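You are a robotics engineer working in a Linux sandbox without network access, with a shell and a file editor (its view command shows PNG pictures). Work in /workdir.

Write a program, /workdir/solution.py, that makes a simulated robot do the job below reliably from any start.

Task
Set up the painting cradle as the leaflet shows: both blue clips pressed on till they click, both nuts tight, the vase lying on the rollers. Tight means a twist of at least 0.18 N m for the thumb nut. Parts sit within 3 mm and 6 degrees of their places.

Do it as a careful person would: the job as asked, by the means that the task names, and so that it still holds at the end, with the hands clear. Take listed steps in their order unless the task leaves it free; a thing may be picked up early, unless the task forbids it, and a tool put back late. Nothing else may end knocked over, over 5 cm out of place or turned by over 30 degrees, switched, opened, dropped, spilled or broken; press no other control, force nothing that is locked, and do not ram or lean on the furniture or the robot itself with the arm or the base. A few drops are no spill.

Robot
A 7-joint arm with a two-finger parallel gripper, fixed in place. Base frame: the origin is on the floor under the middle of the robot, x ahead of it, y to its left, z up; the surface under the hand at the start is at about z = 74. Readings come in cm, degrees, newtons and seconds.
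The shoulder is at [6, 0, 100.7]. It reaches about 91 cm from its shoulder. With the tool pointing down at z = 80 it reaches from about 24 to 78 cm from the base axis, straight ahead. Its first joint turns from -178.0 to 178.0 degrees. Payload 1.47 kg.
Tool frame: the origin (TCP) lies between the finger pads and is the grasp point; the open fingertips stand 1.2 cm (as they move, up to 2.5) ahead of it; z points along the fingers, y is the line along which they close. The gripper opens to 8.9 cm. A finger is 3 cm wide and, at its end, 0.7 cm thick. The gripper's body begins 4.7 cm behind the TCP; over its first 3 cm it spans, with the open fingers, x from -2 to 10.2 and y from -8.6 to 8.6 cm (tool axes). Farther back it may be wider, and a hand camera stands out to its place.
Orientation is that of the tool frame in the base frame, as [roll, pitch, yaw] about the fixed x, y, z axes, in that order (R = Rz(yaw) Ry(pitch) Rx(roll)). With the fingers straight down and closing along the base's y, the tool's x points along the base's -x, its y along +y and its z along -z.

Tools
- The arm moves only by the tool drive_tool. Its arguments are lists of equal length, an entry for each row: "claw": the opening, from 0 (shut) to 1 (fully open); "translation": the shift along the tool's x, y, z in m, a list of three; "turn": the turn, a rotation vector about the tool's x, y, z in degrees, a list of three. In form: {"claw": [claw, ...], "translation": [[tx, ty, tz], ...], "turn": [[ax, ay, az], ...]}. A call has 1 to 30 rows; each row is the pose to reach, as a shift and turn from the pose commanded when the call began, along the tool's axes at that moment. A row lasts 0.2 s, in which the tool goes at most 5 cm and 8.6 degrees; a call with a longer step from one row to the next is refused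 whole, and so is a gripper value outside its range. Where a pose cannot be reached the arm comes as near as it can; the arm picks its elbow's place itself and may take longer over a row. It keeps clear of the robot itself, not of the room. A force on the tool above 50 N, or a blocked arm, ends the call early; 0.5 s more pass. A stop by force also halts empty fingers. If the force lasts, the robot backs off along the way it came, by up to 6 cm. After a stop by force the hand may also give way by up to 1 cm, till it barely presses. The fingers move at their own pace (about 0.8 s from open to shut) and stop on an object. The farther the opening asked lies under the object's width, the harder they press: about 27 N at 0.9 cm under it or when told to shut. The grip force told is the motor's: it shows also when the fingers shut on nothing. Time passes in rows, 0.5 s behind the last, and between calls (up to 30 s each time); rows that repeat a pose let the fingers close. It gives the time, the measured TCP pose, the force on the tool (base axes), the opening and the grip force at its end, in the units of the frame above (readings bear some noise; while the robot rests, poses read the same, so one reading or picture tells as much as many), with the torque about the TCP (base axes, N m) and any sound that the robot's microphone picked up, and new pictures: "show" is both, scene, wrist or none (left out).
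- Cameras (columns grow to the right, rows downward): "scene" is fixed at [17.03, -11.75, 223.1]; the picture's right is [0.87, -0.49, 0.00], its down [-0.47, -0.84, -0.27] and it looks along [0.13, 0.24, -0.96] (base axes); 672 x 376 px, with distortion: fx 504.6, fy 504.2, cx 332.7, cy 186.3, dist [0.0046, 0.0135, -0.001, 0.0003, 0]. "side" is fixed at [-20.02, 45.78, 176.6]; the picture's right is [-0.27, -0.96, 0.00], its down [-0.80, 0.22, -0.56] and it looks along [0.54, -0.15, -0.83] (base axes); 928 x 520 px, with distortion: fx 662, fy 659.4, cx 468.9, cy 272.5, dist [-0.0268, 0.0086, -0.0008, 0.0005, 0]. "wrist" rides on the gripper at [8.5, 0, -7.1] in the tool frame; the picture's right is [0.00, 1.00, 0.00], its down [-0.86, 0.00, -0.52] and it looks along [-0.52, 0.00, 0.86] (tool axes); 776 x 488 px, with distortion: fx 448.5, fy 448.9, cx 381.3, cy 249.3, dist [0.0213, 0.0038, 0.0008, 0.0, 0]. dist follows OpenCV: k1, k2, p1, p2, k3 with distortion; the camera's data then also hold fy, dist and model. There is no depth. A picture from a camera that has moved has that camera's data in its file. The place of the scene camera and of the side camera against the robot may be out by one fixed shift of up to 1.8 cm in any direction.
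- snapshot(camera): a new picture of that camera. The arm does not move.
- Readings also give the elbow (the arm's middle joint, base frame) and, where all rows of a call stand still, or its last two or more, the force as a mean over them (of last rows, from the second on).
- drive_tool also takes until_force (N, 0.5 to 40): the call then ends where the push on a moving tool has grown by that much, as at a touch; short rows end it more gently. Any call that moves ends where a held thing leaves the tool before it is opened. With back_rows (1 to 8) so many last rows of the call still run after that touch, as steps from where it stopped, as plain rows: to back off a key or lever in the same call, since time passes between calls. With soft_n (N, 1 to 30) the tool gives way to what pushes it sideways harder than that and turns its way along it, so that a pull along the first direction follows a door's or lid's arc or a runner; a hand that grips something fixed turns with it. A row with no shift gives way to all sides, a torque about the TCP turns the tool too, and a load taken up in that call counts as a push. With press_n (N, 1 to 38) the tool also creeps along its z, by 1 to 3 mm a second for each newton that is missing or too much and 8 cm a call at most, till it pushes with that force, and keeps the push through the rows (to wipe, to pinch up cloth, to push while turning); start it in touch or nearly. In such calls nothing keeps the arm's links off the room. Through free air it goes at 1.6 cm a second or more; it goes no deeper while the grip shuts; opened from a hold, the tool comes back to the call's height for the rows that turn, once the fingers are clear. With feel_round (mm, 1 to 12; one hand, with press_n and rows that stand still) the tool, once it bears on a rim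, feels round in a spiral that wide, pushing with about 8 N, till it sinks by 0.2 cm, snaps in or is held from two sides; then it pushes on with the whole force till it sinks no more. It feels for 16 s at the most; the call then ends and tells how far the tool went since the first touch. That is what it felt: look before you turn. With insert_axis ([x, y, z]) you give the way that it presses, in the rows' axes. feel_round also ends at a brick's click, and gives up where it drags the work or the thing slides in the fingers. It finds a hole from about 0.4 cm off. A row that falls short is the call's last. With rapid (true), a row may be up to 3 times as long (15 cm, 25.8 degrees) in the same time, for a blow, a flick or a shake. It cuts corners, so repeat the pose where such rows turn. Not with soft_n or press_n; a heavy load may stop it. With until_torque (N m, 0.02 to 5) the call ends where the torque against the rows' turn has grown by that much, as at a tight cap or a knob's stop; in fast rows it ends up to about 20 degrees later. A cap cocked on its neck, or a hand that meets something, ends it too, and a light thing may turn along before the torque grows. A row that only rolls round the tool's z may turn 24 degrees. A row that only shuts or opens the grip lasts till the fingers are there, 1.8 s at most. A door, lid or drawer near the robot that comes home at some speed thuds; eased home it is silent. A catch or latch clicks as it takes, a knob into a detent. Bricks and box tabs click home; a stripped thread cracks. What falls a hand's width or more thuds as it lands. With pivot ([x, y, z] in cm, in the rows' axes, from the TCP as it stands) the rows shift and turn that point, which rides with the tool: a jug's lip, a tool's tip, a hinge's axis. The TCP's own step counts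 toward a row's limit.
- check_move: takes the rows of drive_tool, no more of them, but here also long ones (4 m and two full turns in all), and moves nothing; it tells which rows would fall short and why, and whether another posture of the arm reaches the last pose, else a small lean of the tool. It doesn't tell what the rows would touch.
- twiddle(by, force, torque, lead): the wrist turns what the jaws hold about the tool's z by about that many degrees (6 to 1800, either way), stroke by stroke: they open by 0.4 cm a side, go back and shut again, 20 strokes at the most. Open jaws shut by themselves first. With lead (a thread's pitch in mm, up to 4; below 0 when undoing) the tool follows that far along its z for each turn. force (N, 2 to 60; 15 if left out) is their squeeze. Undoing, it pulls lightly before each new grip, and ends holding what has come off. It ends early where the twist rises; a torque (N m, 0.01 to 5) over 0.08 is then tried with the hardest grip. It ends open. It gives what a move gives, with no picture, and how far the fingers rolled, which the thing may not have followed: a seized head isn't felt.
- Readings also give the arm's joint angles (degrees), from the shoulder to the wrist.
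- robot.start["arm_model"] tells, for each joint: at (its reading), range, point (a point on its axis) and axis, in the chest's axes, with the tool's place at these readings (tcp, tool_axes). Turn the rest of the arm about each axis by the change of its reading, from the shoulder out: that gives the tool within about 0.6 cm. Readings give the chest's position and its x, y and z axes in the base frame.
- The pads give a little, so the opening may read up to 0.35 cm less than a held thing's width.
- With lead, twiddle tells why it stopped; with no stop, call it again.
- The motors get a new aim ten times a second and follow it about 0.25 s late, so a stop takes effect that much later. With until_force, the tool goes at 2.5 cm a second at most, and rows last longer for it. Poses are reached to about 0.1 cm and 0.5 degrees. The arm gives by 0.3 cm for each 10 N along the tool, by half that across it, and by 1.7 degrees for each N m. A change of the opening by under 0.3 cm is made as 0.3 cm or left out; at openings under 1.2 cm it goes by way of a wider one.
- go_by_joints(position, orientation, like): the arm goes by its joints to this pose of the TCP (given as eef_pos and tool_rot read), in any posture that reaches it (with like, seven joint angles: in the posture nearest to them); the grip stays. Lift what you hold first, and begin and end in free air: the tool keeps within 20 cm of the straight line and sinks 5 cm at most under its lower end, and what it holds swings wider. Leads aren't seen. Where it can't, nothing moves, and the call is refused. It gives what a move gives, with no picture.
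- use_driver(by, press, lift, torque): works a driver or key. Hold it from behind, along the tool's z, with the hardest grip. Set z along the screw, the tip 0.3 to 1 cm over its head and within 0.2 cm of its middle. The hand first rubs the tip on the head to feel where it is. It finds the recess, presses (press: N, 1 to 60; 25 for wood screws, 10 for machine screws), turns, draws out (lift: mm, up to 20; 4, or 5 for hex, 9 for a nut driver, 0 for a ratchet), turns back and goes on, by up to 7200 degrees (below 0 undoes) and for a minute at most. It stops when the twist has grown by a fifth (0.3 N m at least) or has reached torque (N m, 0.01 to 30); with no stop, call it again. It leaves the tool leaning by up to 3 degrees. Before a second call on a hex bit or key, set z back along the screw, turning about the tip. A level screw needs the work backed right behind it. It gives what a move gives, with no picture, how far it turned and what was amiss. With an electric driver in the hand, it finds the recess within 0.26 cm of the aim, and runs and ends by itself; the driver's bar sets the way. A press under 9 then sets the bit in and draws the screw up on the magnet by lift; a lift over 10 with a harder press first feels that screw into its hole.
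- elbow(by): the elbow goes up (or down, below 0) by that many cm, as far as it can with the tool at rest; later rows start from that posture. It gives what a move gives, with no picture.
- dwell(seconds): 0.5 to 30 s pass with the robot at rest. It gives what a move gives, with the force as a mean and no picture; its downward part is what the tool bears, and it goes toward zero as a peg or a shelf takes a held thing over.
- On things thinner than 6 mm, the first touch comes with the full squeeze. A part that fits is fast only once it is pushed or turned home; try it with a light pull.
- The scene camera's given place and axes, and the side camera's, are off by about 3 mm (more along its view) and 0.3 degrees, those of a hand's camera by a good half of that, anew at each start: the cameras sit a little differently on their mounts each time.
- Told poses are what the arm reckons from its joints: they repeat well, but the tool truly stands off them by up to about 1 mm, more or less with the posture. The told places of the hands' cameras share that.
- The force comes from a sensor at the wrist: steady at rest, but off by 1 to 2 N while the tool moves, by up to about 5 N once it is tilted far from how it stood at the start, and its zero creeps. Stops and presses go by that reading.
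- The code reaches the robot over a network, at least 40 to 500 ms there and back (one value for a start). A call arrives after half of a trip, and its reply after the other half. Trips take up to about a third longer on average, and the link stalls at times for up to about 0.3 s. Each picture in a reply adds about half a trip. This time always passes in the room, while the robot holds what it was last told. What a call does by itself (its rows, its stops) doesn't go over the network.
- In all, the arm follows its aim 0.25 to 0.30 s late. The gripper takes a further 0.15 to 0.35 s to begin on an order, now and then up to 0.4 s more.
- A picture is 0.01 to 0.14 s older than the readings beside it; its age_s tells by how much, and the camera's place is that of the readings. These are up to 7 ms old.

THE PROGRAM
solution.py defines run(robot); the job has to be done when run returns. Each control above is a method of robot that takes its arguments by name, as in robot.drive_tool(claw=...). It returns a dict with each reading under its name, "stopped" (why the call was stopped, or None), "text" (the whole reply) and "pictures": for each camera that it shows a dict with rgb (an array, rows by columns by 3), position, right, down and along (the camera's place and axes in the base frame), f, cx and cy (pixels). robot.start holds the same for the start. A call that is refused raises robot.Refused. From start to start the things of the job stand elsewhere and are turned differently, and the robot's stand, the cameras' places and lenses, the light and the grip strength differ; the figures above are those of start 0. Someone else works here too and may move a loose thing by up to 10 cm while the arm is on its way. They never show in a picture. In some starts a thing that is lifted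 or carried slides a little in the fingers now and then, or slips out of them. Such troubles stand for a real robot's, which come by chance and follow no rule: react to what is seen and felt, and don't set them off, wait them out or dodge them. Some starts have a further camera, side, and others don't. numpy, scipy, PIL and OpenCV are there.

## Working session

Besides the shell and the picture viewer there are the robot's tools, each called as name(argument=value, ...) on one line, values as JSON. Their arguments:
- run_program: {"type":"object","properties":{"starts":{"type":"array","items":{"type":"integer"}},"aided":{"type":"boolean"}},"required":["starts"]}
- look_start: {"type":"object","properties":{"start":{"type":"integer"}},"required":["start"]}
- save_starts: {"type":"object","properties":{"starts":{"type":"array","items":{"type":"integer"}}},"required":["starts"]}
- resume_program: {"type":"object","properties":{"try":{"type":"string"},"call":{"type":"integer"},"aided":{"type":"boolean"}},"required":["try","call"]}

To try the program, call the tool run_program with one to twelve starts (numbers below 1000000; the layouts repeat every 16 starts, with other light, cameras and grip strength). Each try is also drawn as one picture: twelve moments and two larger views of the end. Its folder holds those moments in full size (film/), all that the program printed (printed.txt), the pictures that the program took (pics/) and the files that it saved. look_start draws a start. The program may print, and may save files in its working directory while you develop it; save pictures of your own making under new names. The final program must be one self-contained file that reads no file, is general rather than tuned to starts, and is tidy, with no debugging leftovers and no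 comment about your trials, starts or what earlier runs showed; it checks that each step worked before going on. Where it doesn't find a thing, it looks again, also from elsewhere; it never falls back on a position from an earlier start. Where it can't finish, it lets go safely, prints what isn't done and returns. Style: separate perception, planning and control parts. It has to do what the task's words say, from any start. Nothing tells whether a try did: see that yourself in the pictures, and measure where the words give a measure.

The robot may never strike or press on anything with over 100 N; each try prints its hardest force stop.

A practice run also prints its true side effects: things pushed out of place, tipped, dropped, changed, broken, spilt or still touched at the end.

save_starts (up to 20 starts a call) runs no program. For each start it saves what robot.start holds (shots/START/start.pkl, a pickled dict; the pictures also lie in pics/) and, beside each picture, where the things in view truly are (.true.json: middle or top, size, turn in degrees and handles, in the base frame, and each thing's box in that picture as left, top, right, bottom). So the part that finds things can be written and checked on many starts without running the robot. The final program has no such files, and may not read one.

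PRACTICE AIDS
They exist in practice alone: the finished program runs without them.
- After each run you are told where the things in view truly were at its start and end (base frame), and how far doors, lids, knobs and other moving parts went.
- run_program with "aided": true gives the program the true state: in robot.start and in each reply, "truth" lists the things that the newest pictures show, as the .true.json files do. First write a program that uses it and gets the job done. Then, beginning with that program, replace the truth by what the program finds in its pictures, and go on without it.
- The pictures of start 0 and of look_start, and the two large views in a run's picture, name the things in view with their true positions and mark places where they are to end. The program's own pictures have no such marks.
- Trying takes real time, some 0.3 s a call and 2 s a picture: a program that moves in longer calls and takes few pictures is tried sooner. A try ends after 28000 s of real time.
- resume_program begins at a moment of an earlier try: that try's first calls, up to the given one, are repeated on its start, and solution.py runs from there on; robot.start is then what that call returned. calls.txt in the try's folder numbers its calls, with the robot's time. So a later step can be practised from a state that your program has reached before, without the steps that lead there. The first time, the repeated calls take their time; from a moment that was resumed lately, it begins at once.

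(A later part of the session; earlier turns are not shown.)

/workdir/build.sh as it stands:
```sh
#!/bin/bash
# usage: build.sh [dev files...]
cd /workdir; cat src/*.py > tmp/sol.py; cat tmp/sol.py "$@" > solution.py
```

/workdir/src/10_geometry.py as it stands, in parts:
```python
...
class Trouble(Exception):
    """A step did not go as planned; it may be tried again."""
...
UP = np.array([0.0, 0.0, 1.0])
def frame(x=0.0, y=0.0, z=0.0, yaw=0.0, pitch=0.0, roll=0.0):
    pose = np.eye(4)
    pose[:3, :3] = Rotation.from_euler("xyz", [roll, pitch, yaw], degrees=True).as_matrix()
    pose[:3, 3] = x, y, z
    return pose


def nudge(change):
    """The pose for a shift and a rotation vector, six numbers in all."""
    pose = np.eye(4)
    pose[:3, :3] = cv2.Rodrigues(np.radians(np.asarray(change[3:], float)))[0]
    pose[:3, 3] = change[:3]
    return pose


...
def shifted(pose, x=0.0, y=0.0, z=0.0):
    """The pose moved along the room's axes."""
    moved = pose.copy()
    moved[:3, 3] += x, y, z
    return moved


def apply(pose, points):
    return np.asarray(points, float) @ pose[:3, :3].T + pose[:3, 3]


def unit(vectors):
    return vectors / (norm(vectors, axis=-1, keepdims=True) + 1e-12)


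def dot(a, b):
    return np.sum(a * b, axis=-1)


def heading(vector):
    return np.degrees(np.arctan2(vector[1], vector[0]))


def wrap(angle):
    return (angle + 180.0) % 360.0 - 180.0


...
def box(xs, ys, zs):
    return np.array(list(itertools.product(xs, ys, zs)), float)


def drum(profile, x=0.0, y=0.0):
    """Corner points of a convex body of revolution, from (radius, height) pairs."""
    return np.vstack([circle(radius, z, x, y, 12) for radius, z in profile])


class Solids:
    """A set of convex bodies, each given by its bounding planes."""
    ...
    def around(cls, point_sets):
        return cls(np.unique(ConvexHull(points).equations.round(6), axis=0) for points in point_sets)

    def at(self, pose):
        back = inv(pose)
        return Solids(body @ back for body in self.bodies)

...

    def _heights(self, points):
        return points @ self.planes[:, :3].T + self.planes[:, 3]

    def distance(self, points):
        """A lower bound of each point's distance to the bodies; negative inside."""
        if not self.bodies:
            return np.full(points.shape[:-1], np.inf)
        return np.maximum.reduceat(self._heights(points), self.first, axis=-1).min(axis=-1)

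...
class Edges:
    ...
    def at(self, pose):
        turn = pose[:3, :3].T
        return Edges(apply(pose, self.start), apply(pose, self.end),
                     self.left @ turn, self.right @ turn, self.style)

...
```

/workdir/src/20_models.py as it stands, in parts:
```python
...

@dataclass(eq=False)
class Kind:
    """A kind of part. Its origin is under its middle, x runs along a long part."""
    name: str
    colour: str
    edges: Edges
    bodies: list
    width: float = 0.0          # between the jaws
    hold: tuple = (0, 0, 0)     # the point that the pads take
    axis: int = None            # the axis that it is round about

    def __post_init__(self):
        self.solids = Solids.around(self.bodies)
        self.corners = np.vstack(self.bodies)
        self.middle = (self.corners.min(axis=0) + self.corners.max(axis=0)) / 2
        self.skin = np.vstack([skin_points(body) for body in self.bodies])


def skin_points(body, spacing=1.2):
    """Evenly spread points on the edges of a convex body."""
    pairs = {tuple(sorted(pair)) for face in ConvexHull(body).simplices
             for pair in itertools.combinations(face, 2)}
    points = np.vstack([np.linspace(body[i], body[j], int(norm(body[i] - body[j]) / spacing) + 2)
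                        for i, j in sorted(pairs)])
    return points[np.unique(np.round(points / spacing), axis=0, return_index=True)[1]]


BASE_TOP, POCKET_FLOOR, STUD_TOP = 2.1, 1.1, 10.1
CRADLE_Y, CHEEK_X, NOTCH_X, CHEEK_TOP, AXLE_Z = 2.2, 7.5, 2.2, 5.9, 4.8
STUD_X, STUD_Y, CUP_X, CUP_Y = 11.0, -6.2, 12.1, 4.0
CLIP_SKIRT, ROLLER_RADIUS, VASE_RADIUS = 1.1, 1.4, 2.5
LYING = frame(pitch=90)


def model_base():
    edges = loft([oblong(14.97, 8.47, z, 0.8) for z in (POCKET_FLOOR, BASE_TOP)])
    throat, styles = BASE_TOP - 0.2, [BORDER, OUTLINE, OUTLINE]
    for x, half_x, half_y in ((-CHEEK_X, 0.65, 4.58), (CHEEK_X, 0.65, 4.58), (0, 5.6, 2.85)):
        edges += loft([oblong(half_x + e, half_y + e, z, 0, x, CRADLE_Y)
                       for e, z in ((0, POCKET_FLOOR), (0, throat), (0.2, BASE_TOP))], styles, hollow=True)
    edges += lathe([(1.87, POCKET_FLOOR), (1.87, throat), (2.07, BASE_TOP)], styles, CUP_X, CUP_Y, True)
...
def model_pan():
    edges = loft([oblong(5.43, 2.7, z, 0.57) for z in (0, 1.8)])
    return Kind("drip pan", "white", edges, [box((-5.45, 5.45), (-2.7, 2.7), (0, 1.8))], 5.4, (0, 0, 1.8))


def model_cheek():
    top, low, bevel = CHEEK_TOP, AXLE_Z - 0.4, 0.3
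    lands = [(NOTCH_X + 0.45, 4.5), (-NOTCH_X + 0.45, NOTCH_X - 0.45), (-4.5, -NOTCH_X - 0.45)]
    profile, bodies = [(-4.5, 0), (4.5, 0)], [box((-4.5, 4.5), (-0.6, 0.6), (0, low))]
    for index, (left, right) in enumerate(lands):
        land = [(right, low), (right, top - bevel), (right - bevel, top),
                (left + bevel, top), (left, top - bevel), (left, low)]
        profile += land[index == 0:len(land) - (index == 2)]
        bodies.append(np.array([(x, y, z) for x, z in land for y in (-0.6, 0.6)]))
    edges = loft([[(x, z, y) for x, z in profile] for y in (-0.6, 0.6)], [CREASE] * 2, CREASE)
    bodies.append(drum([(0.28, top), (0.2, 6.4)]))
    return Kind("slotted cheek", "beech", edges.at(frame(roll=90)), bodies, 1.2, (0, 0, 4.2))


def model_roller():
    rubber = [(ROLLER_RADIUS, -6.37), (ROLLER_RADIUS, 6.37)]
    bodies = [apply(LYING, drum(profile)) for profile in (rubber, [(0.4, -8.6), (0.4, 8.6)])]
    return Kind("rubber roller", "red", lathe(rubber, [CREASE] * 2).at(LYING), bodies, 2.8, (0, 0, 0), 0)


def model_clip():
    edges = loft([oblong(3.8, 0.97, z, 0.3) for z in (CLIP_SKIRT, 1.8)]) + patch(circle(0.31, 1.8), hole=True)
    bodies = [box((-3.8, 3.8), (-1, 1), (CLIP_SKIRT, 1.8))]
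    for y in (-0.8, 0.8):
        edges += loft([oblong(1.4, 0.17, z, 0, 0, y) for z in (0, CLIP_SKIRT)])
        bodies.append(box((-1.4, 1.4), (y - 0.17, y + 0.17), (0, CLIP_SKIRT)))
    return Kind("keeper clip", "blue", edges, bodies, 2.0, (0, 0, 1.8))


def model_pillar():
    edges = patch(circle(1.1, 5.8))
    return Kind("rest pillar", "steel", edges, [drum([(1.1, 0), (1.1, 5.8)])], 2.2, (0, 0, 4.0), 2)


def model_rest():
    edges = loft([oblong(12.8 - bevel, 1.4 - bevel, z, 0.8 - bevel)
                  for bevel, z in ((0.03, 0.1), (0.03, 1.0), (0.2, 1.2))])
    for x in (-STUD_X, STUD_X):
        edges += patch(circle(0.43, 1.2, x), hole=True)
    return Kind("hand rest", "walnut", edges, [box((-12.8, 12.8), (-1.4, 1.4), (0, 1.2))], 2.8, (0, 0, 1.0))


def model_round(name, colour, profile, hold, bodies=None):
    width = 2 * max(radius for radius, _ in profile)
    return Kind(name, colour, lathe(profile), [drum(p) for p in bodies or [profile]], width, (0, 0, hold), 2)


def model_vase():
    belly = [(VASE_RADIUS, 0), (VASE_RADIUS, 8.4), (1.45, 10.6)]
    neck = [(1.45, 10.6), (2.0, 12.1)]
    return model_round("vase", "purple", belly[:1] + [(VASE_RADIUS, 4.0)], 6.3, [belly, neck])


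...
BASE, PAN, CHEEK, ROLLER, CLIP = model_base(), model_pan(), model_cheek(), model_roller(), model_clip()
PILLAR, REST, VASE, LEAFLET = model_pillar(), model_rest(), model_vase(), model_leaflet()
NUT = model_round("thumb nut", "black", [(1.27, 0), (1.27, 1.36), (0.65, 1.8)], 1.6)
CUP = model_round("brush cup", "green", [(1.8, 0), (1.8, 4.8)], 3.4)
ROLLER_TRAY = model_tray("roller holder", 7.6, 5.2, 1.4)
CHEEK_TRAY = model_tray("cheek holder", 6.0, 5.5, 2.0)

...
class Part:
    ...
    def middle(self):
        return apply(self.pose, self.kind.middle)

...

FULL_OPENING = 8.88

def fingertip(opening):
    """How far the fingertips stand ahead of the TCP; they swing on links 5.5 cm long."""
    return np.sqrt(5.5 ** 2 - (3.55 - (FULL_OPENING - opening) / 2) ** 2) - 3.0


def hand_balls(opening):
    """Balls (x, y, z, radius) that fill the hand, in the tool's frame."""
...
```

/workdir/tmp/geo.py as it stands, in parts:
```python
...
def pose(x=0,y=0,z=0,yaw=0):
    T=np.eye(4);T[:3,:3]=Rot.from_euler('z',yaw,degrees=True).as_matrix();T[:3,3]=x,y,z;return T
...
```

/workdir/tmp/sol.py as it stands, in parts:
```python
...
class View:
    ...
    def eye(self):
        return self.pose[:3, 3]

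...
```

View /workdir/tmp/a.png

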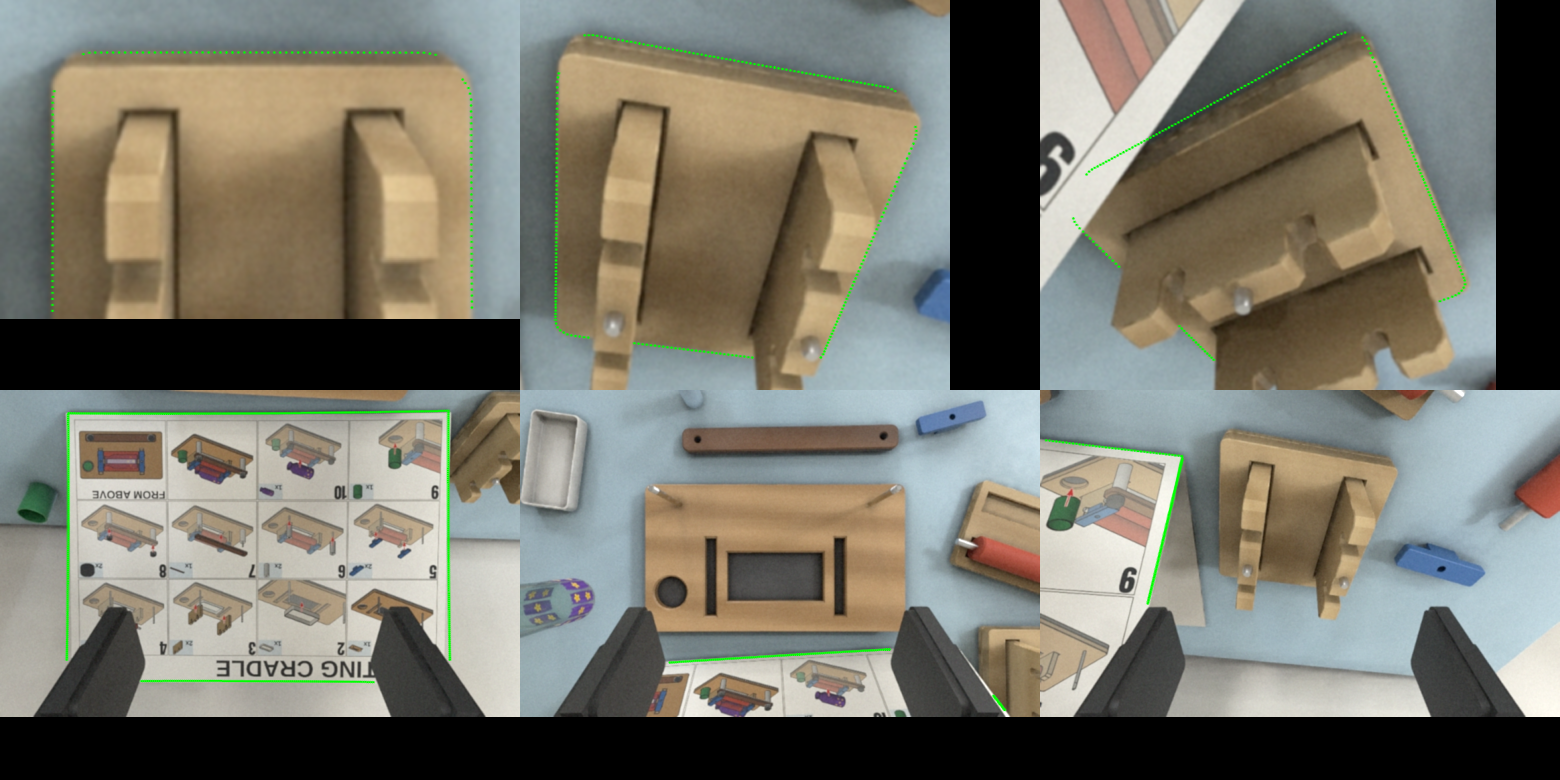

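```bash
cd /workdir && python - <<'E'
p='src/20_models.py'; s=open(p).read()
s=s.replace('''    width: float = 0.0          # between the jaws
    hold: tuple = (0, 0, 0)     # the point that the pads take
    axis: int = None            # the axis that it is round about
''','''    width: float = 0.0          # between the jaws, which close along y
    hold: float = 0.0           # the height at which the pads take it
    dips: tuple = (1.5,)        # how far under that the fingertips may go, best first
    axis: int = None            # the axis that it is round about
''')
s=s.replace("5.4, (0, 0, 1.8))","5.4, 1.45, (1.15, 0.3))").replace("1.2, (0, 0, 4.2))","1.2, 4.2)").replace("2.8, (0, 0, 0), 0)","2.8, 0.0, (1.1, 0.6), 0)")
s=s.replace("2.0, (0, 0, 1.8))","2.0, 1.45, (1.15, 0.7, 0.3))").replace("2.2, (0, 0, 4.0), 2)","2.2, 4.3, axis=2)").replace("2.8, (0, 0, 1.0))","2.8, 0.7, (0.45,))")
s=s.replace('''def model_round(name, colour, profile, hold, bodies=None):''','''def model_round(name, colour, profile, hold, dips=(1.5,), bodies=None):''').replace("width, (0, 0, hold), 2)","width, hold, dips, 2)")
s=s.replace('''    return model_round("vase", "purple", belly[:1] + [(VASE_RADIUS, 4.0)], 6.3, [belly, neck])''','''    paint = [(VASE_RADIUS, 0.55), (VASE_RADIUS, 4.0)]
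    return model_round("vase", "purple", paint, 5.8, (1.5, 1.1), [belly, neck])''')
s=s.replace("(0.65, 1.8)], 1.6)","(0.65, 1.8)], 0.9, (0.6,))").replace("(1.8, 4.8)], 3.4)","(1.8, 4.8)], 3.5)").replace('6.0, 5.5, 2.0)','5.7, 5.6, 2.1)')
a=s.index('@dataclass(eq=False)\nclass Step'); b=s.index('FULL_OPENING =')
s=s[:a]+'''@dataclass(eq=False)
class Step:
    """One part's place on the base, as the leaflet shows it."""
    kind: Kind
    place: np.ndarray
    travel: float       # from where the part meets its guides to its place


def leaflet_steps():
    axle = POCKET_FLOOR + AXLE_Z
    clip = POCKET_FLOOR + CHEEK_TOP - CLIP_SKIRT
    rest = BASE_TOP + 5.8
    vase = axle + np.sqrt((ROLLER_RADIUS + VASE_RADIUS) ** 2 - NOTCH_X ** 2)
    sides = (-1, 1)
    return ([Step(PAN, frame(0, CRADLE_Y, POCKET_FLOOR), 1.0)]
            + [Step(CHEEK, frame(s * CHEEK_X, CRADLE_Y, POCKET_FLOOR, 90), 1.0) for s in sides]
            + [Step(ROLLER, frame(0, CRADLE_Y + s * NOTCH_X, axle), 1.5) for s in sides]
            + [Step(CLIP, frame(s * CHEEK_X, CRADLE_Y, clip, 90), 1.1) for s in sides]
            + [Step(PILLAR, frame(s * STUD_X, STUD_Y, BASE_TOP), STUD_TOP - BASE_TOP) for s in sides]
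            + [Step(REST, frame(0, STUD_Y, rest), STUD_TOP - rest)]
            + [Step(NUT, frame(s * STUD_X, STUD_Y, rest + 1.2), 1.0) for s in sides]
            + [Step(CUP, frame(CUP_X, CUP_Y, POCKET_FLOOR), 1.0)]
            + [Step(VASE, frame(-6.05, CRADLE_Y, vase) @ LYING, 1.2)])


@dataclass
class Table:
    """The top: its middle with y pointing away from the robot, and its half length and depth."""
    pose: np.ndarray
    half: np.ndarray

    @property
    def z(self):
        return self.pose[2, 3]

    def holds(self, points, margin=0.0):
        return np.all(np.abs(apply(inv(self.pose), points)[..., :2]) < self.half - margin, axis=-1)

    @property
    def solids(self):
        """The top and the walls that may stand along its ends and its back."""
        x, y = self.half + 0.5
        planes = [(0, 0, 1, 0), (1, 0, 0, x), (-1, 0, 0, x), (0, -1, 0, y)]
        return Solids(np.array([plane], float) for plane in planes).at(self.pose)


@dataclass
class World:
    """What stands where, as last seen."""
    table: Table
    base: Part = None
    things: list = field(default_factory=list)      # loose parts, holders, the leaflet
    done: list = field(default_factory=list)        # the steps whose parts are on the base

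    def fitted(self, step):
        return Part(step.kind, self.base.pose @ step.place)

    def parts(self, without=()):
        found = [thing for thing in self.things + [self.base] if thing and thing not in without]
        return found + [self.fitted(step) for step in self.done if step not in without]

    def solids(self, without=()):
        return sum((part.solids for part in self.parts(without)), Solids())

    def obstacles(self, without=()):
        return self.solids(without) + self.table.solids + PEDESTAL


SHOULDER = np.array([6.0, 0.0, 100.7])
UPPER_ARM, FOREARM, FOREARM_KINK, WRIST_BACK, WRIST_ASIDE = 29.77, 35.12, np.radians(12.75), 24.68, 7.6
PEDESTAL = Solids.around([drum([(9.0, 60), (9.0, 108)], *SHOULDER[:2])])
HAND_DOWN = frame(roll=180)
'''+s[b:]
open(p,'w').write(s)
p='src/10_geometry.py'; s=open(p).read()
s=s.replace('''    def _heights(self, points):''','''    def near(self, point, radius):
        return Solids(body for body in self.bodies if (body @ np.r_[point, 1]).max() < radius)

    def _heights(self, points):''')
s=s.replace('''    moved = pose.copy()
    moved[:3, 3] += x, y, z
''','''    moved = pose.copy()
    moved[..., :3, 3] += x, y, z
''')
s=s.replace('''def apply(pose, points):
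    return np.asarray(points, float) @ pose[:3, :3].T + pose[:3, 3]
''','''def spun(pose, angle, centre):
    """The pose turned about the vertical through a point."""
    return frame(*centre, angle) @ shifted(pose, *-np.asarray(centre))


def apply(pose, points):
    """Points carried by a pose, or by each of many poses."""
    shift = pose[:3, 3] if pose.ndim == 2 else pose[..., None, :3, 3]
    return np.asarray(points, float) @ np.swapaxes(pose[..., :3, :3], -1, -2) + shift
''')
s=s.replace('''    pose = np.eye(4)
    pose[:3, :3] = Rotation.from_euler("xyz", [roll, pitch, yaw], degrees=True).as_matrix()
    pose[:3, 3] = x, y, z
    return pose
''','''    angles = np.radians([yaw, pitch, roll])
    (cy, cp, cr), (sy, sp, sr) = np.cos(angles), np.sin(angles)
    return np.array([[cy * cp, cy * sp * sr - sy * cr, cy * sp * cr + sy * sr, x],
                     [sy * cp, sy * sp * sr + cy * cr, sy * sp * cr - cy * sr, y],
                     [-sp, cp * sr, cp * cr, z],
                     [0, 0, 0, 1]])
''')
open(p,'w').write(s)
E
cat > src/50_planning.py <<'E'
# ======================================================================
# Planning: reach, grasps, routes
# ======================================================================

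def excess(value, limit):
    return np.maximum(value - limit, 0.0)


def posture(poses):
    """How the arm takes tool poses with its elbow up.

    Returns the strain, which is infinite out of reach, and the places of wrist and elbow.
    """
    x, z = poses[..., :3, 0], poses[..., :3, 2]
    neck = poses[..., :3, 3] - WRIST_BACK * z - SHOULDER
    offset = ahead = unit(np.cross(z, np.cross(UP, neck)))
    side = np.cross(z, ahead)
    for _ in range(3):
        wrist = neck - WRIST_ASIDE * offset
        reach, out = norm(wrist, axis=-1), unit(wrist * [1, 1, 0])
        bend = np.arccos(np.clip((FOREARM ** 2 + reach ** 2 - UPPER_ARM ** 2) / (2 * FOREARM * reach), -1, 1))
        slope = (np.arcsin(wrist[..., 2] / reach) - bend)[..., None]
        fifth = out * np.cos(slope - FOREARM_KINK) + UP * np.sin(slope - FOREARM_KINK)
        along, across = dot(fifth, ahead), dot(fifth, side)
        swing = np.arctan(across * along / (along ** 2 + 0.05))[..., None]
        offset = ahead * np.cos(swing) + side * np.sin(swing)
    roll = np.degrees(np.arccos(np.clip(dot(x, offset), -1, 1)))
    twist = np.abs(across) / np.sqrt(along ** 2 + 0.03)
    strain = 0.25 * excess(reach, 60) + 0.15 * excess(24, reach) + 0.002 * roll + 0.02 * excess(roll, 120) + twist ** 2
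    within = (reach < 63.8) & (reach > 16) & (roll < 155) & (twist < 1.4)
    elbow = wrist - FOREARM * (out * np.cos(slope) + UP * np.sin(slope))
    return np.where(within, strain, np.inf), wrist + SHOULDER, elbow + SHOULDER


def hand_room(poses, opening, solids):
    """The least room that fingers and hand have at each pose, beyond what they need."""
    balls = hand_balls(opening)
    need = balls[:, 3] + np.where(balls[:, 3] < 0.7, 0.08, 0.6)
    chunks = np.array_split(poses.reshape(-1, 4, 4), poses.size // 4000 + 1)
    room = [(solids.distance(apply(chunk, balls[:, :3])) - need).min(axis=-1) for chunk in chunks]
    return np.concatenate(room).reshape(poses.shape[:-2])


def arm_strain(poses, world):
    """The strain of each pose; infinite also where the forearm would meet something."""
    strain, wrist, elbow = posture(poses)
    links = np.stack([wrist + share * (elbow - wrist) for share in (0, 0.2, 0.4, 0.6)], axis=-2)
    tall = sum((thing.solids for thing in world.things if thing.kind in (LEAFLET, VASE)), world.table.solids)
    return np.where(tall.distance(links).min(axis=-1) > 6.5, strain, np.inf)


def lean(pose):
    """How far the tool leans from straight down."""
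    return np.degrees(np.arccos(np.clip(-pose[..., 2, 2], -1, 1)))


def equivalents(kind, pose):
    """The poses, turned about the vertical, that are the same to a part."""
    upright = abs(pose[2, 2]) > 0.9
    if kind.axis == 2 and upright:
        angles = range(0, 360, 15)
    else:
        angles = (0, 180) if upright or kind is PILLAR else (0,)
    return np.array([spun(pose, angle, apply(pose, kind.middle)) for angle in angles])


def grasps(part):
    """Poses of the tool in the part's frame, with what each costs."""
    kind, found, costs = part.kind, [], []
    spot = frame(*apply(part.pose, [0, 0, kind.hold]), heading(part.pose[:3, 1]) - 90)
    tilts = (0, 5, 10, 15, 20, 25, 30, 35, 40, 45, 50, 57, 65, 72)
    for tilt, sign, flip, (rank, dip) in itertools.product(tilts, (1, -1), (0, 180), enumerate(kind.dips)):
        sin, cos = np.sin(np.radians(tilt)), np.cos(np.radians(tilt))
        centred = 1.0 if dip >= 1.5 else excess(1.0, tilt / 25)
        bite = dip if dip >= 1.5 else (dip - 1.5 * centred * sin) / (cos + (1 - centred) * sin)
        if bite < 0.28 or (tilt == 0 and sign < 0):
            continue
        aside = sign * (1 - centred) * (1.5 - bite)
        tool = spot @ HAND_DOWN @ frame(pitch=sign * tilt) @ frame(aside, yaw=flip)
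        tool = tool @ frame(-REST_OVERHANG * (kind is REST), 0, bite - fingertip(kind.width))
        found.append(inv(part.pose) @ tool)
        costs.append(0.012 * tilt + 0.25 * rank)
    return np.array(found), np.array(costs)


REST_OVERHANG = 4.0
BACK_OFF, CLEAR_LIFT = 7.0, 2.5


def end_costs(poses, kind, openings, rise, solids, world):
    """What it costs to take or leave a part at each tool pose, and the best opening for it."""
    back, raised = poses @ frame(z=-BACK_OFF), shifted(poses, z=rise)
    costs = np.max([arm_strain(way, world) for way in (poses, back, raised)], axis=0)
    chosen, reached = np.zeros(costs.shape), np.isfinite(costs)
    if not reached.any():
        return costs, chosen
    poses = poses[reached]
    solids = solids.near(poses[0, :3, 3], 35)
    lifted = np.min([hand_room(shifted(poses, z=z), kind.width, solids) for z in (rise / 2, rise)], axis=0)
    crowding = []
    for rank, opening in enumerate(openings):
        ways = [poses @ frame(z=fingertip(kind.width) - fingertip(opening) - z) for z in (0, 2.5, BACK_OFF)]
        room = np.min([lifted] + [hand_room(way, opening, solids) for way in ways], axis=0)
        crowding.append(np.where(room > 0, 0.3 * rank + 0.5 * excess(1.0, room), np.inf))
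    costs[reached] += np.min(crowding, axis=0)
    chosen[reached] = np.array(openings)[np.argmin(crowding, axis=0)]
    return costs, chosen


@dataclass
class Transfer:
    """How to bring a part from where it lies to a goal."""
    cost: float
    grasp: np.ndarray       # the tool in the part's frame
    source: np.ndarray      # the part's pose, among its equivalents
    goal: np.ndarray
    opening: float
    release: float


def plan_transfer(part, goals, rise, world, most_lean=40.0):
    """The best grasp that suits both the part's place and one of the goals, or None."""
    kind, sources = part.kind, equivalents(part.kind, part.pose)
    tools, costs = grasps(part)
    usable = lean(goals[0] @ tools) <= most_lean
    tools, costs = tools[usable], costs[usable]
    if not usable.any():
        return None
    solids = world.obstacles(without=[part])
    openings = [min(kind.width + extra, FULL_OPENING) for extra in (2.6, 1.4, 0.8)]
    releases = [kind.width + extra for extra in (1.4, 0.6)]
    take, opening = end_costs(sources @ tools[:, None], kind, openings, CLEAR_LIFT, solids, world)
    usable = np.isfinite(take).any(axis=1)
    if not usable.any():
        return None
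    tools, costs, take, opening = tools[usable], costs[usable], take[usable], opening[usable]
    ends = goals @ tools[:, None]
    leave, release = end_costs(ends, kind, releases, rise, solids, world)
    facing = dot(ends[..., :3, 0], unit((ends[..., :3, 3] - world.base.middle) * [1, 1, 0]))
    leave += 0.02 * lean(ends) - 0.2 * facing
    costs = costs + take.min(axis=1) + leave.min(axis=1)
    best = np.argmin(costs)
    if not np.isfinite(costs[best]):
        return None
    i, j = take[best].argmin(), leave[best].argmin()
    return Transfer(costs[best], tools[best], sources[i], goals[j], opening[best, i], release[best, j])


def free_spots(world, part):
    """Bare places on the table in easy reach, the nearest to the part first."""
    xs, ys = (np.arange(-half, half, 2.0) for half in world.table.half)
    spots = apply(world.table.pose, box(xs, ys, [0.5]))
    radius = norm(spots[:, :2] - SHOULDER[:2], axis=1)
    size = np.abs(part.kind.corners[:, :2]).max()
    room = world.solids(without=[part]).distance(spots) - size
    good = world.table.holds(spots, size + 4) & (radius > 32) & (radius < 64) & (room > 2)
    costs = norm(spots - part.middle, axis=1) + 8 * excess(7, room) + 2 * excess(radius, 58)
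    return spots[good][np.argsort(costs[good])] - [0, 0, 0.5]


def polar(pose):
    """A tool pose as bearing, radius, height, its lean (two numbers) and its roll."""
    arm = pose[:3, 3] - SHOULDER
    local = inv(frame(yaw=heading(arm)) @ HAND_DOWN) @ pose
    tilt = unit(np.cross(UP, local[:3, 2])) * lean(pose)
    roll = heading((inv(nudge([0, 0, 0, *tilt])) @ local)[:3, 0])
    return np.array([heading(arm), norm(arm[:2]), pose[2, 3], tilt[0], tilt[1], roll])


def from_polar(bearing, radius, z, tilt_x=0.0, tilt_y=0.0, roll=0.0):
    place = frame(*SHOULDER[:2], z, bearing) @ frame(radius)
    return place @ HAND_DOWN @ nudge([0, 0, 0, tilt_x, tilt_y, 0]) @ frame(yaw=roll)


def sweep(start, end):
    """Poses between two polar ones, each a row apart."""
    change = end - start
    length = norm([np.radians(change[0]) * max(start[1], end[1]), change[1], change[2]])
    turn = abs(change[0] - change[5]) + norm(change[3:5]) + 0.3 * abs(change[5])
    count = int(np.ceil(max(length / 3.0, turn / 7.5, 1e-6)))
    return [from_polar(*(start + change * k / count)) for k in range(1, count + 1)]


def plan_route(start, end, opening, world, load=None, without=()):
    """The lowest free way between two tool poses. load is the held part in the tool's frame."""
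    first, last = polar(start), polar(end)
    solids = world.obstacles(without)
    skin = apply(load.pose, load.kind.skin) if load else np.zeros((1, 3))

    def room(poses):
        return np.minimum(hand_room(poses, opening, solids), solids.distance(apply(poses, skin)).min(axis=-1))

    ends = np.array([start, end])
    spare = room(ends)
    choices = itertools.product(world.table.z + np.arange(4, 56, 3), (99, 66, 58, 50, 42))
    tried = set()
    for height, radius in sorted(choices, key=lambda choice: choice[0] - 0.25 * min(choice[1], 70)):
        vias = [np.r_[p[0], np.clip(p[1], 30, radius), max(p[2], height), p[3:]] for p in (first, last)]
        if (key := tuple(np.ravel(vias))) in tried:
            continue
        tried.add(key)
        legs = [sweep(a, b) for a, b in zip([first] + vias, vias + [last])]
        poses = np.array(sum(legs, []))
        away = norm(poses[:, None, :3, 3] - ends[:, :3, 3], axis=2)
        need = np.minimum((spare + 0.2 * away).min(axis=1) - 0.1, 2.0)
        if np.isfinite(arm_strain(poses[:-1], world)).all() and (room(poses) >= need).all():
            return legs[0] + legs[0][-1:] + legs[1] + legs[1][-1:] + legs[2]
    raise Trouble("no free way for the arm")
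E
./build.sh; cat > tmp/tw.py <<'E'
"""worlds from the truth"""
import sys; sys.path.insert(0,'/workdir/tmp')
from dv import *
import json,time
NAMES={'cradle base':BASE,'drip pan':PAN,'slotted cheek':CHEEK,'rubber roller':ROLLER,'keeper clip':CLIP,'rest pillar':PILLAR,'hand rest':REST,'thumb nut':NUT,'brush cup':CUP,'half painted vase':VASE,'roller holder':ROLLER_TRAY,'leaflet':LEAFLET}
def part_of(t):
    k=NAMES[t['name']]; c=t['centre']; yaw=t['yaw']+(90 if k in(CHEEK,CLIP) else 0)
    if k is LEAFLET: return Part(k,frame(c[0],c[1],74,yaw)@frame(0,-9.4))
    return Part(k,frame(c[0],c[1],c[2] if k is ROLLER else t['foot_top_z'][0],yaw))
def truth(s):
    T={}
    for c in ['scene','side','wrist']:
        for t in json.load(open(f'/workdir/shots/{s%16}/pics/000_{c}.true.json'))['things']: T[(t['name'],tuple(t['centre']))]=t
    return [part_of(t) for t in T.values()]
def world_of(s):
    P=truth(s); b=[p for p in P if p.kind is BASE][0]; P.remove(b)
    y=heading(b.pose[:3,0]); y=-45 if abs(wrap(2*(y+45)))<40 else -90
    tp=frame(*b.pose[:3,3],y)@frame(0,7)
    if not any(p.kind is LEAFLET for p in P): P.append(Part(LEAFLET,tp@frame(2,5.5)))
    return World(Table(tp,np.array([60,29.])),b,P)
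if __name__=='__main__':
    for s in range(16):
        w=world_of(s); out=[]; t0=time.time()
        for st in leaflet_steps():
            p=min((p for p in w.things if p.kind is st.kind),key=lambda p:norm(p.middle-SHOULDER))
            tr=plan_transfer(p,equivalents(st.kind,w.base.pose@st.place),st.travel+2,w,0.1 if st.kind is NUT else 40)
            r=norm(p.middle[:2]-SHOULDER[:2]); n=st.kind.name.split()[-1]
            if tr is None: out.append(f'{n} r{r:.0f} NONE')
            else:
                a,b=tr.source@tr.grasp,tr.goal@tr.grasp
                try: rt=plan_route(shifted(a,z=2.5),shifted(b,z=st.travel+2),st.kind.width,w,Part(st.kind,inv(tr.grasp)),[p]); rs=f'{len(rt)}^{max(q[2,3] for q in rt):.0f}'
                except Trouble: rs='NOROUTE'
                out.append(f'{n} r{r:.0f} t{lean(a):.0f} o{tr.opening-st.kind.width:.1f}/{tr.release-st.kind.width:.1f} c{tr.cost:.1f} {rs}')
            w.things.remove(p); w.done.append(st)
        print(s,f'{time.time()-t0:.0f}s','; '.join(out))
E
python tmp/tw.py
```

```text
0 5s pan r55 t0 o2.6/1.4 c0.8 17^87; cheek r68 t5 o2.6/1.4 c0.6 15^87; cheek r70 t5 o2.6/1.4 c0.5 24^90; roller r51 t5 o2.6/1.4 c0.6 39^90; roller r56 t0 o2.6/0.6 c1.0 36^87; clip r42 t0 o2.6/1.4 c1.0 17^90; clip r77 t25 o2.6/1.4 c1.7 28^90; pillar r36 t0 o2.6/1.4 c0.1 29^93; pillar r60 t0 o2.6/1.4 c0.1 20^93; rest r34 t5 o2.6/1.4 c0.8 38^90; nut r38 t0 o2.6/1.4 c0.6 27^90; nut r43 t0 o2.6/1.4 c0.6 17^90; cup r55 t0 o2.6/1.4 c0.2 15^83; vase r72 t72 o2.6/1.4 c2.1 NOROUTE
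1 4s pan r63 NONE; cheek r68 t5 o2.6/1.4 c0.6 15^84; cheek r70 t10 o2.6/1.4 c0.6 25^90; roller r43 t5 o2.6/1.4 c0.6 38^90; roller r50 t0 o2.6/0.6 c1.7 36^87; clip r51 t0 o2.6/1.4 c1.1 26^87; clip r79 t25 o2.6/1.4 c2.5 30^90; pillar r57 t0 o2.6/1.4 c0.1 31^93; pillar r76 t20 o2.6/1.4 c0.9 19^93; rest r30 t0 o2.6/1.4 c1.0 13^90; nut r38 t0 o2.6/1.4 c0.6 26^90; nut r73 NONE; cup r65 t0 o2.6/1.4 c0.2 15^83; vase r66 t72 o2.6/1.4 c1.7 25^90
2 4s pan r48 t0 o2.6/1.4 c0.9 29^93; cheek r74 t15 o2.6/1.4 c1.5 13^84; cheek r78 t25 o2.6/1.4 c2.0 47^90; roller r49 t5 o2.6/1.4 c0.6 17^90; roller r65 t0 o2.6/0.6 c1.0 17^87; clip r78 t30 o2.6/1.4 c3.1 46^87; clip r86 NONE; pillar r31 t0 o2.6/1.4 c0.1 25^93; pillar r42 t5 o2.6/1.4 c0.8 18^93; rest r29 t0 o2.6/1.4 c1.0 38^90; nut r38 t0 o2.6/1.4 c0.6 26^90; nut r48 t0 o0.8/1.4 c1.5 33^93; cup r72 t20 o2.6/1.4 c1.2 30^90; vase r48 t72 o2.6/1.4 c1.9 NOROUTE
3 5s pan r68 t0 o2.6/1.4 c0.9 26^90; cheek r83 NONE; cheek r85 NONE; roller r60 t5 o2.6/1.4 c0.9 16^87; roller r64 t0 o2.6/0.6 c1.6 16^87; clip r48 t0 o2.6/1.4 c1.1 21^90; clip r65 t0 o2.6/1.4 c1.3 22^90; pillar r43 t0 o2.6/1.4 c0.1 10^91; pillar r54 t0 o2.6/1.4 c0.0 22^91; rest r36 t5 o2.6/1.4 c0.8 15^90; nut r48 t0 o2.6/1.4 c0.7 23^89; nut r49 t0 o2.6/1.4 c0.6 33^89; cup r46 t0 o2.6/1.4 c0.2 NOROUTE; vase r69 t72 o2.6/1.4 c1.7 35^93
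4 5s pan r57 t0 o2.6/1.4 c1.0 16^84; cheek r67 NONE; cheek r67 t0 o2.6/1.4 c0.2 NOROUTE; roller r44 t0 o2.6/1.4 c1.0 38^90; roller r49 t0 o2.6/0.6 c1.7 36^87; clip r39 t0 o2.6/1.4 c1.0 17^87; clip r63 t0 o2.6/1.4 c1.1 31^90; pillar r73 t15 o2.6/1.4 c0.7 34^93; pillar r76 t20 o2.6/1.4 c1.1 33^99; rest r26 t0 o2.6/1.4 c1.7 52^105; nut r31 NONE; nut r42 t0 o0.8/1.4 c2.2 43^90; cup r45 t0 o2.6/1.4 c0.2 11^83; vase r34 t57 o2.6/1.4 c2.7 41^96
5 5s pan r72 t10 o2.6/1.4 c1.3 21^84; cheek r64 t0 o2.6/1.4 c0.4 14^84; cheek r66 t0 o2.6/1.4 c0.1 23^90; roller r44 t0 o2.6/1.4 c1.0 41^90; roller r72 t15 o2.6/1.4 c1.7 22^87; clip r38 t0 o2.6/1.4 c1.1 24^90; clip r60 t0 o2.6/1.4 c1.1 29^90; pillar r52 t0 o2.6/1.4 c0.2 37^93; pillar r52 t0 o2.6/1.4 c0.1 21^93; rest r31 t5 o2.6/1.4 c0.9 41^90; nut r42 t0 o2.6/1.4 c0.6 28^90; nut r57 t0 o2.6/1.4 c0.6 16^90; cup r54 t0 o2.6/1.4 c0.2 13^83; vase r78 t72 o2.6/1.4 c3.0 NOROUTE
6 5s pan r57 t0 o2.6/1.4 c0.8 38^90; cheek r75 t20 o2.6/1.4 c1.2 21^87; cheek r76 t20 o2.6/1.4 c1.3 17^87; roller r56 t5 o2.6/1.4 c0.6 20^87; roller r61 t0 o2.6/0.6 c1.6 16^87; clip r68 t0 o2.6/1.4 c1.3 28^90; clip r80 NONE; pillar r52 t0 o2.6/1.4 c0.5 14^93; pillar r72 t15 o2.6/1.4 c1.0 56^91; rest r38 t5 o2.6/1.4 c0.7 17^90; nut r54 t0 o2.6/1.4 c0.7 20^90; nut r59 t0 o2.6/1.4 c0.6 25^90; cup r34 t0 o2.6/1.4 c0.2 NOROUTE; vase r44 t72 o2.6/1.4 c1.8 NOROUTE
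7 5s pan r38 t0 o2.6/1.4 c0.8 25^90; cheek r62 t10 o2.6/1.4 c0.9 NOROUTE; cheek r65 t0 o2.6/1.4 c0.1 23^90; roller r52 t5 o2.6/1.4 c0.2 17^87; roller r67 t0 o2.6/0.6 c1.4 28^87; clip r33 t0 o2.6/1.4 c1.1 25^90; clip r72 t15 o2.6/1.4 c1.5 27^90; pillar r23 t20 o2.6/1.4 c0.7 28^93; pillar r63 t0 o2.6/1.4 c0.1 22^96; rest r27 t0 o2.6/1.4 c1.5 39^90; nut r46 t0 o2.6/1.4 c0.6 30^90; nut r53 t0 o2.6/1.4 c0.6 19^93; cup r73 t15 o2.6/1.4 c1.2 NOROUTE; vase r51 t72 o2.6/1.4 c1.8 NOROUTE
8 5s pan r55 t0 o2.6/1.4 c0.9 40^87; cheek r67 t0 o2.6/1.4 c0.6 14^87; cheek r70 t5 o2.6/1.4 c0.5 24^90; roller r41 t5 o2.6/1.4 c0.6 19^90; roller r65 t0 o2.6/0.6 c1.3 26^87; clip r71 t15 o2.6/1.4 c1.5 20^87; clip r80 t30 o2.6/1.4 c2.9 26^90; pillar r29 t5 o2.6/1.4 c0.3 27^93; pillar r60 t0 o2.6/1.4 c0.3 17^93; rest r35 t5 o2.6/1.4 c0.9 40^90; nut r41 t0 o2.6/1.4 c0.6 27^90; nut r45 t0 o2.6/1.4 c0.7 17^90; cup r68 t5 o2.6/1.4 c0.5 NOROUTE; vase r71 t72 o2.6/1.4 c1.8 31^93
9 5s pan r59 t0 o2.6/1.4 c1.1 24^90; cheek r71 t10 o2.6/1.4 c0.8 16^87; cheek r72 t10 o2.6/1.4 c0.6 25^90; roller r54 t5 o2.6/1.4 c0.9 35^90; roller r69 NONE; clip r37 t0 o2.6/1.4 c1.0 18^90; clip r49 t0 o2.6/1.4 c1.0 30^90; pillar r45 t0 o2.6/1.4 c0.2 29^91; pillar r70 t5 o2.6/1.4 c0.4 20^93; rest r42 t5 o2.6/1.4 c0.8 10^90; nut r35 t0 o2.6/1.4 c0.7 24^89; nut r77 NONE; cup r65 t0 o2.6/1.4 c0.2 NOROUTE; vase r73 t72 o2.6/1.4 c1.7 26^90
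10 5s pan r45 t0 o2.6/1.4 c0.8 37^87; cheek r61 t0 o2.6/1.4 c0.5 26^96; cheek r63 t0 o2.6/1.4 c0.2 16^87; roller r37 t5 o2.6/1.4 c0.6 17^87; roller r44 t0 o2.6/0.6 c1.0 16^87; clip r51 t0 o2.6/1.4 c1.2 29^90; clip r58 t0 o2.6/1.4 c1.1 21^90; pillar r32 t0 o2.6/1.4 c0.0 13^91; pillar r61 t0 o2.6/1.4 c0.0 32^96; rest r27 t0 o2.6/1.4 c1.5 40^90; nut r39 t0 o2.6/1.4 c0.6 NOROUTE; nut r61 NONE; cup r46 t0 o2.6/1.4 c0.2 NOROUTE; vase r56 t72 o2.6/1.4 c1.8 36^90
11 4s pan r62 t0 o2.6/1.4 c0.9 42^81; cheek r79 t20 o2.6/1.4 c2.0 23^99; cheek r81 t35 o2.6/1.4 c2.6 25^90; roller r49 t5 o2.6/1.4 c0.5 21^90; roller r63 t0 o2.6/0.6 c1.0 16^87; clip r57 t0 o2.6/1.4 c1.0 19^87; clip r65 t0 o2.6/1.4 c1.0 26^90; pillar r47 t0 o2.6/1.4 c0.1 30^93; pillar r79 t30 o2.6/1.4 c1.3 18^93; rest r39 t5 o2.6/1.4 c0.8 10^90; nut r50 t0 o2.6/1.4 c0.6 27^90; nut r57 t0 o2.6/1.4 c0.6 19^90; cup r43 t0 o2.6/1.4 c0.2 NOROUTE; vase r80 t72 o2.6/1.4 c1.7 28^90
12 5s pan r69 t5 o2.6/1.4 c1.1 23^84; cheek r72 t10 o2.6/1.4 c0.9 13^84; cheek r74 t15 o2.6/1.4 c1.0 23^90; roller r55 t5 o2.6/1.4 c1.0 15^87; roller r72 NONE; clip r57 t0 o2.6/1.4 c1.0 18^87; clip r66 t0 o2.6/1.4 c1.1 27^90; pillar r43 t0 o2.6/1.4 c0.1 30^93; pillar r52 t0 o2.6/1.4 c0.1 22^91; rest r39 t0 o2.6/1.4 c0.9 10^90; nut r57 t0 o2.6/1.4 c0.6 28^90; nut r64 NONE; cup r59 t0 o2.6/1.4 c0.2 NOROUTE; vase r76 t72 o2.6/1.4 c1.8 30^90
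13 5s pan r64 t0 o2.6/1.4 c0.9 25^87; cheek r69 t5 o2.6/1.4 c0.8 12^84; cheek r70 t10 o2.6/1.4 c0.5 22^90; roller r50 t5 o2.6/1.4 c0.5 23^90; roller r59 t0 o2.6/0.6 c1.0 18^87; clip r43 t0 o2.6/1.4 c1.1 16^93; clip r81 t30 o2.6/1.4 c2.5 27^90; pillar r40 t5 o2.6/1.4 c0.7 49^96; pillar r60 t0 o2.6/1.4 c0.1 20^93; rest r30 t0 o2.6/1.4 c0.9 41^90; nut r53 t0 o2.6/1.4 c0.6 25^90; nut r66 t0 o2.6/1.4 c0.6 19^90; cup r45 t0 o2.6/1.4 c0.2 NOROUTE; vase r43 t72 o2.6/1.4 c2.0 NOROUTE
14 5s pan r82 NONE; cheek r70 t10 o2.6/1.4 c0.8 20^93; cheek r71 t10 o2.6/1.4 c0.5 25^90; roller r55 t5 o2.6/1.4 c1.0 40^90; roller r81 t30 o2.6/1.4 c2.9 32^87; clip r58 t0 o2.6/1.4 c1.0 20^87; clip r63 t15 o2.6/1.4 c1.6 33^90; pillar r37 t0 o2.6/1.4 c0.1 29^93; pillar r81 t25 o2.6/1.4 c1.9 22^93; rest r33 t5 o2.6/1.4 c0.8 38^90; nut r43 t0 o2.6/1.4 c0.7 33^90; nut r59 t0 o2.6/1.4 c0.6 20^90; cup r56 t0 o2.6/1.4 c0.4 NOROUTE; vase r65 t72 o2.6/1.4 c1.8 NOROUTE
15 5s pan r64 t0 o2.6/1.4 c0.8 26^93; cheek r77 t20 o2.6/1.4 c1.6 15^87; cheek r79 t25 o2.6/1.4 c2.1 25^90; roller r51 t5 o2.6/1.4 c0.6 18^90; roller r62 t0 o2.6/0.6 c1.0 16^87; clip r70 t15 o2.6/1.4 c1.4 20^87; clip r73 t25 o2.6/1.4 c1.8 30^90; pillar r41 t0 o2.6/1.4 c0.2 31^91; pillar r83 NONE; rest r36 t5 o2.6/1.4 c0.8 13^90; nut r56 t0 o2.6/1.4 c0.6 NOROUTE; nut r65 NONE; cup r66 t0 o2.6/1.4 c0.4 NOROUTE; vase r65 t65 o2.6/1.4 c1.9 NOROUTE
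```

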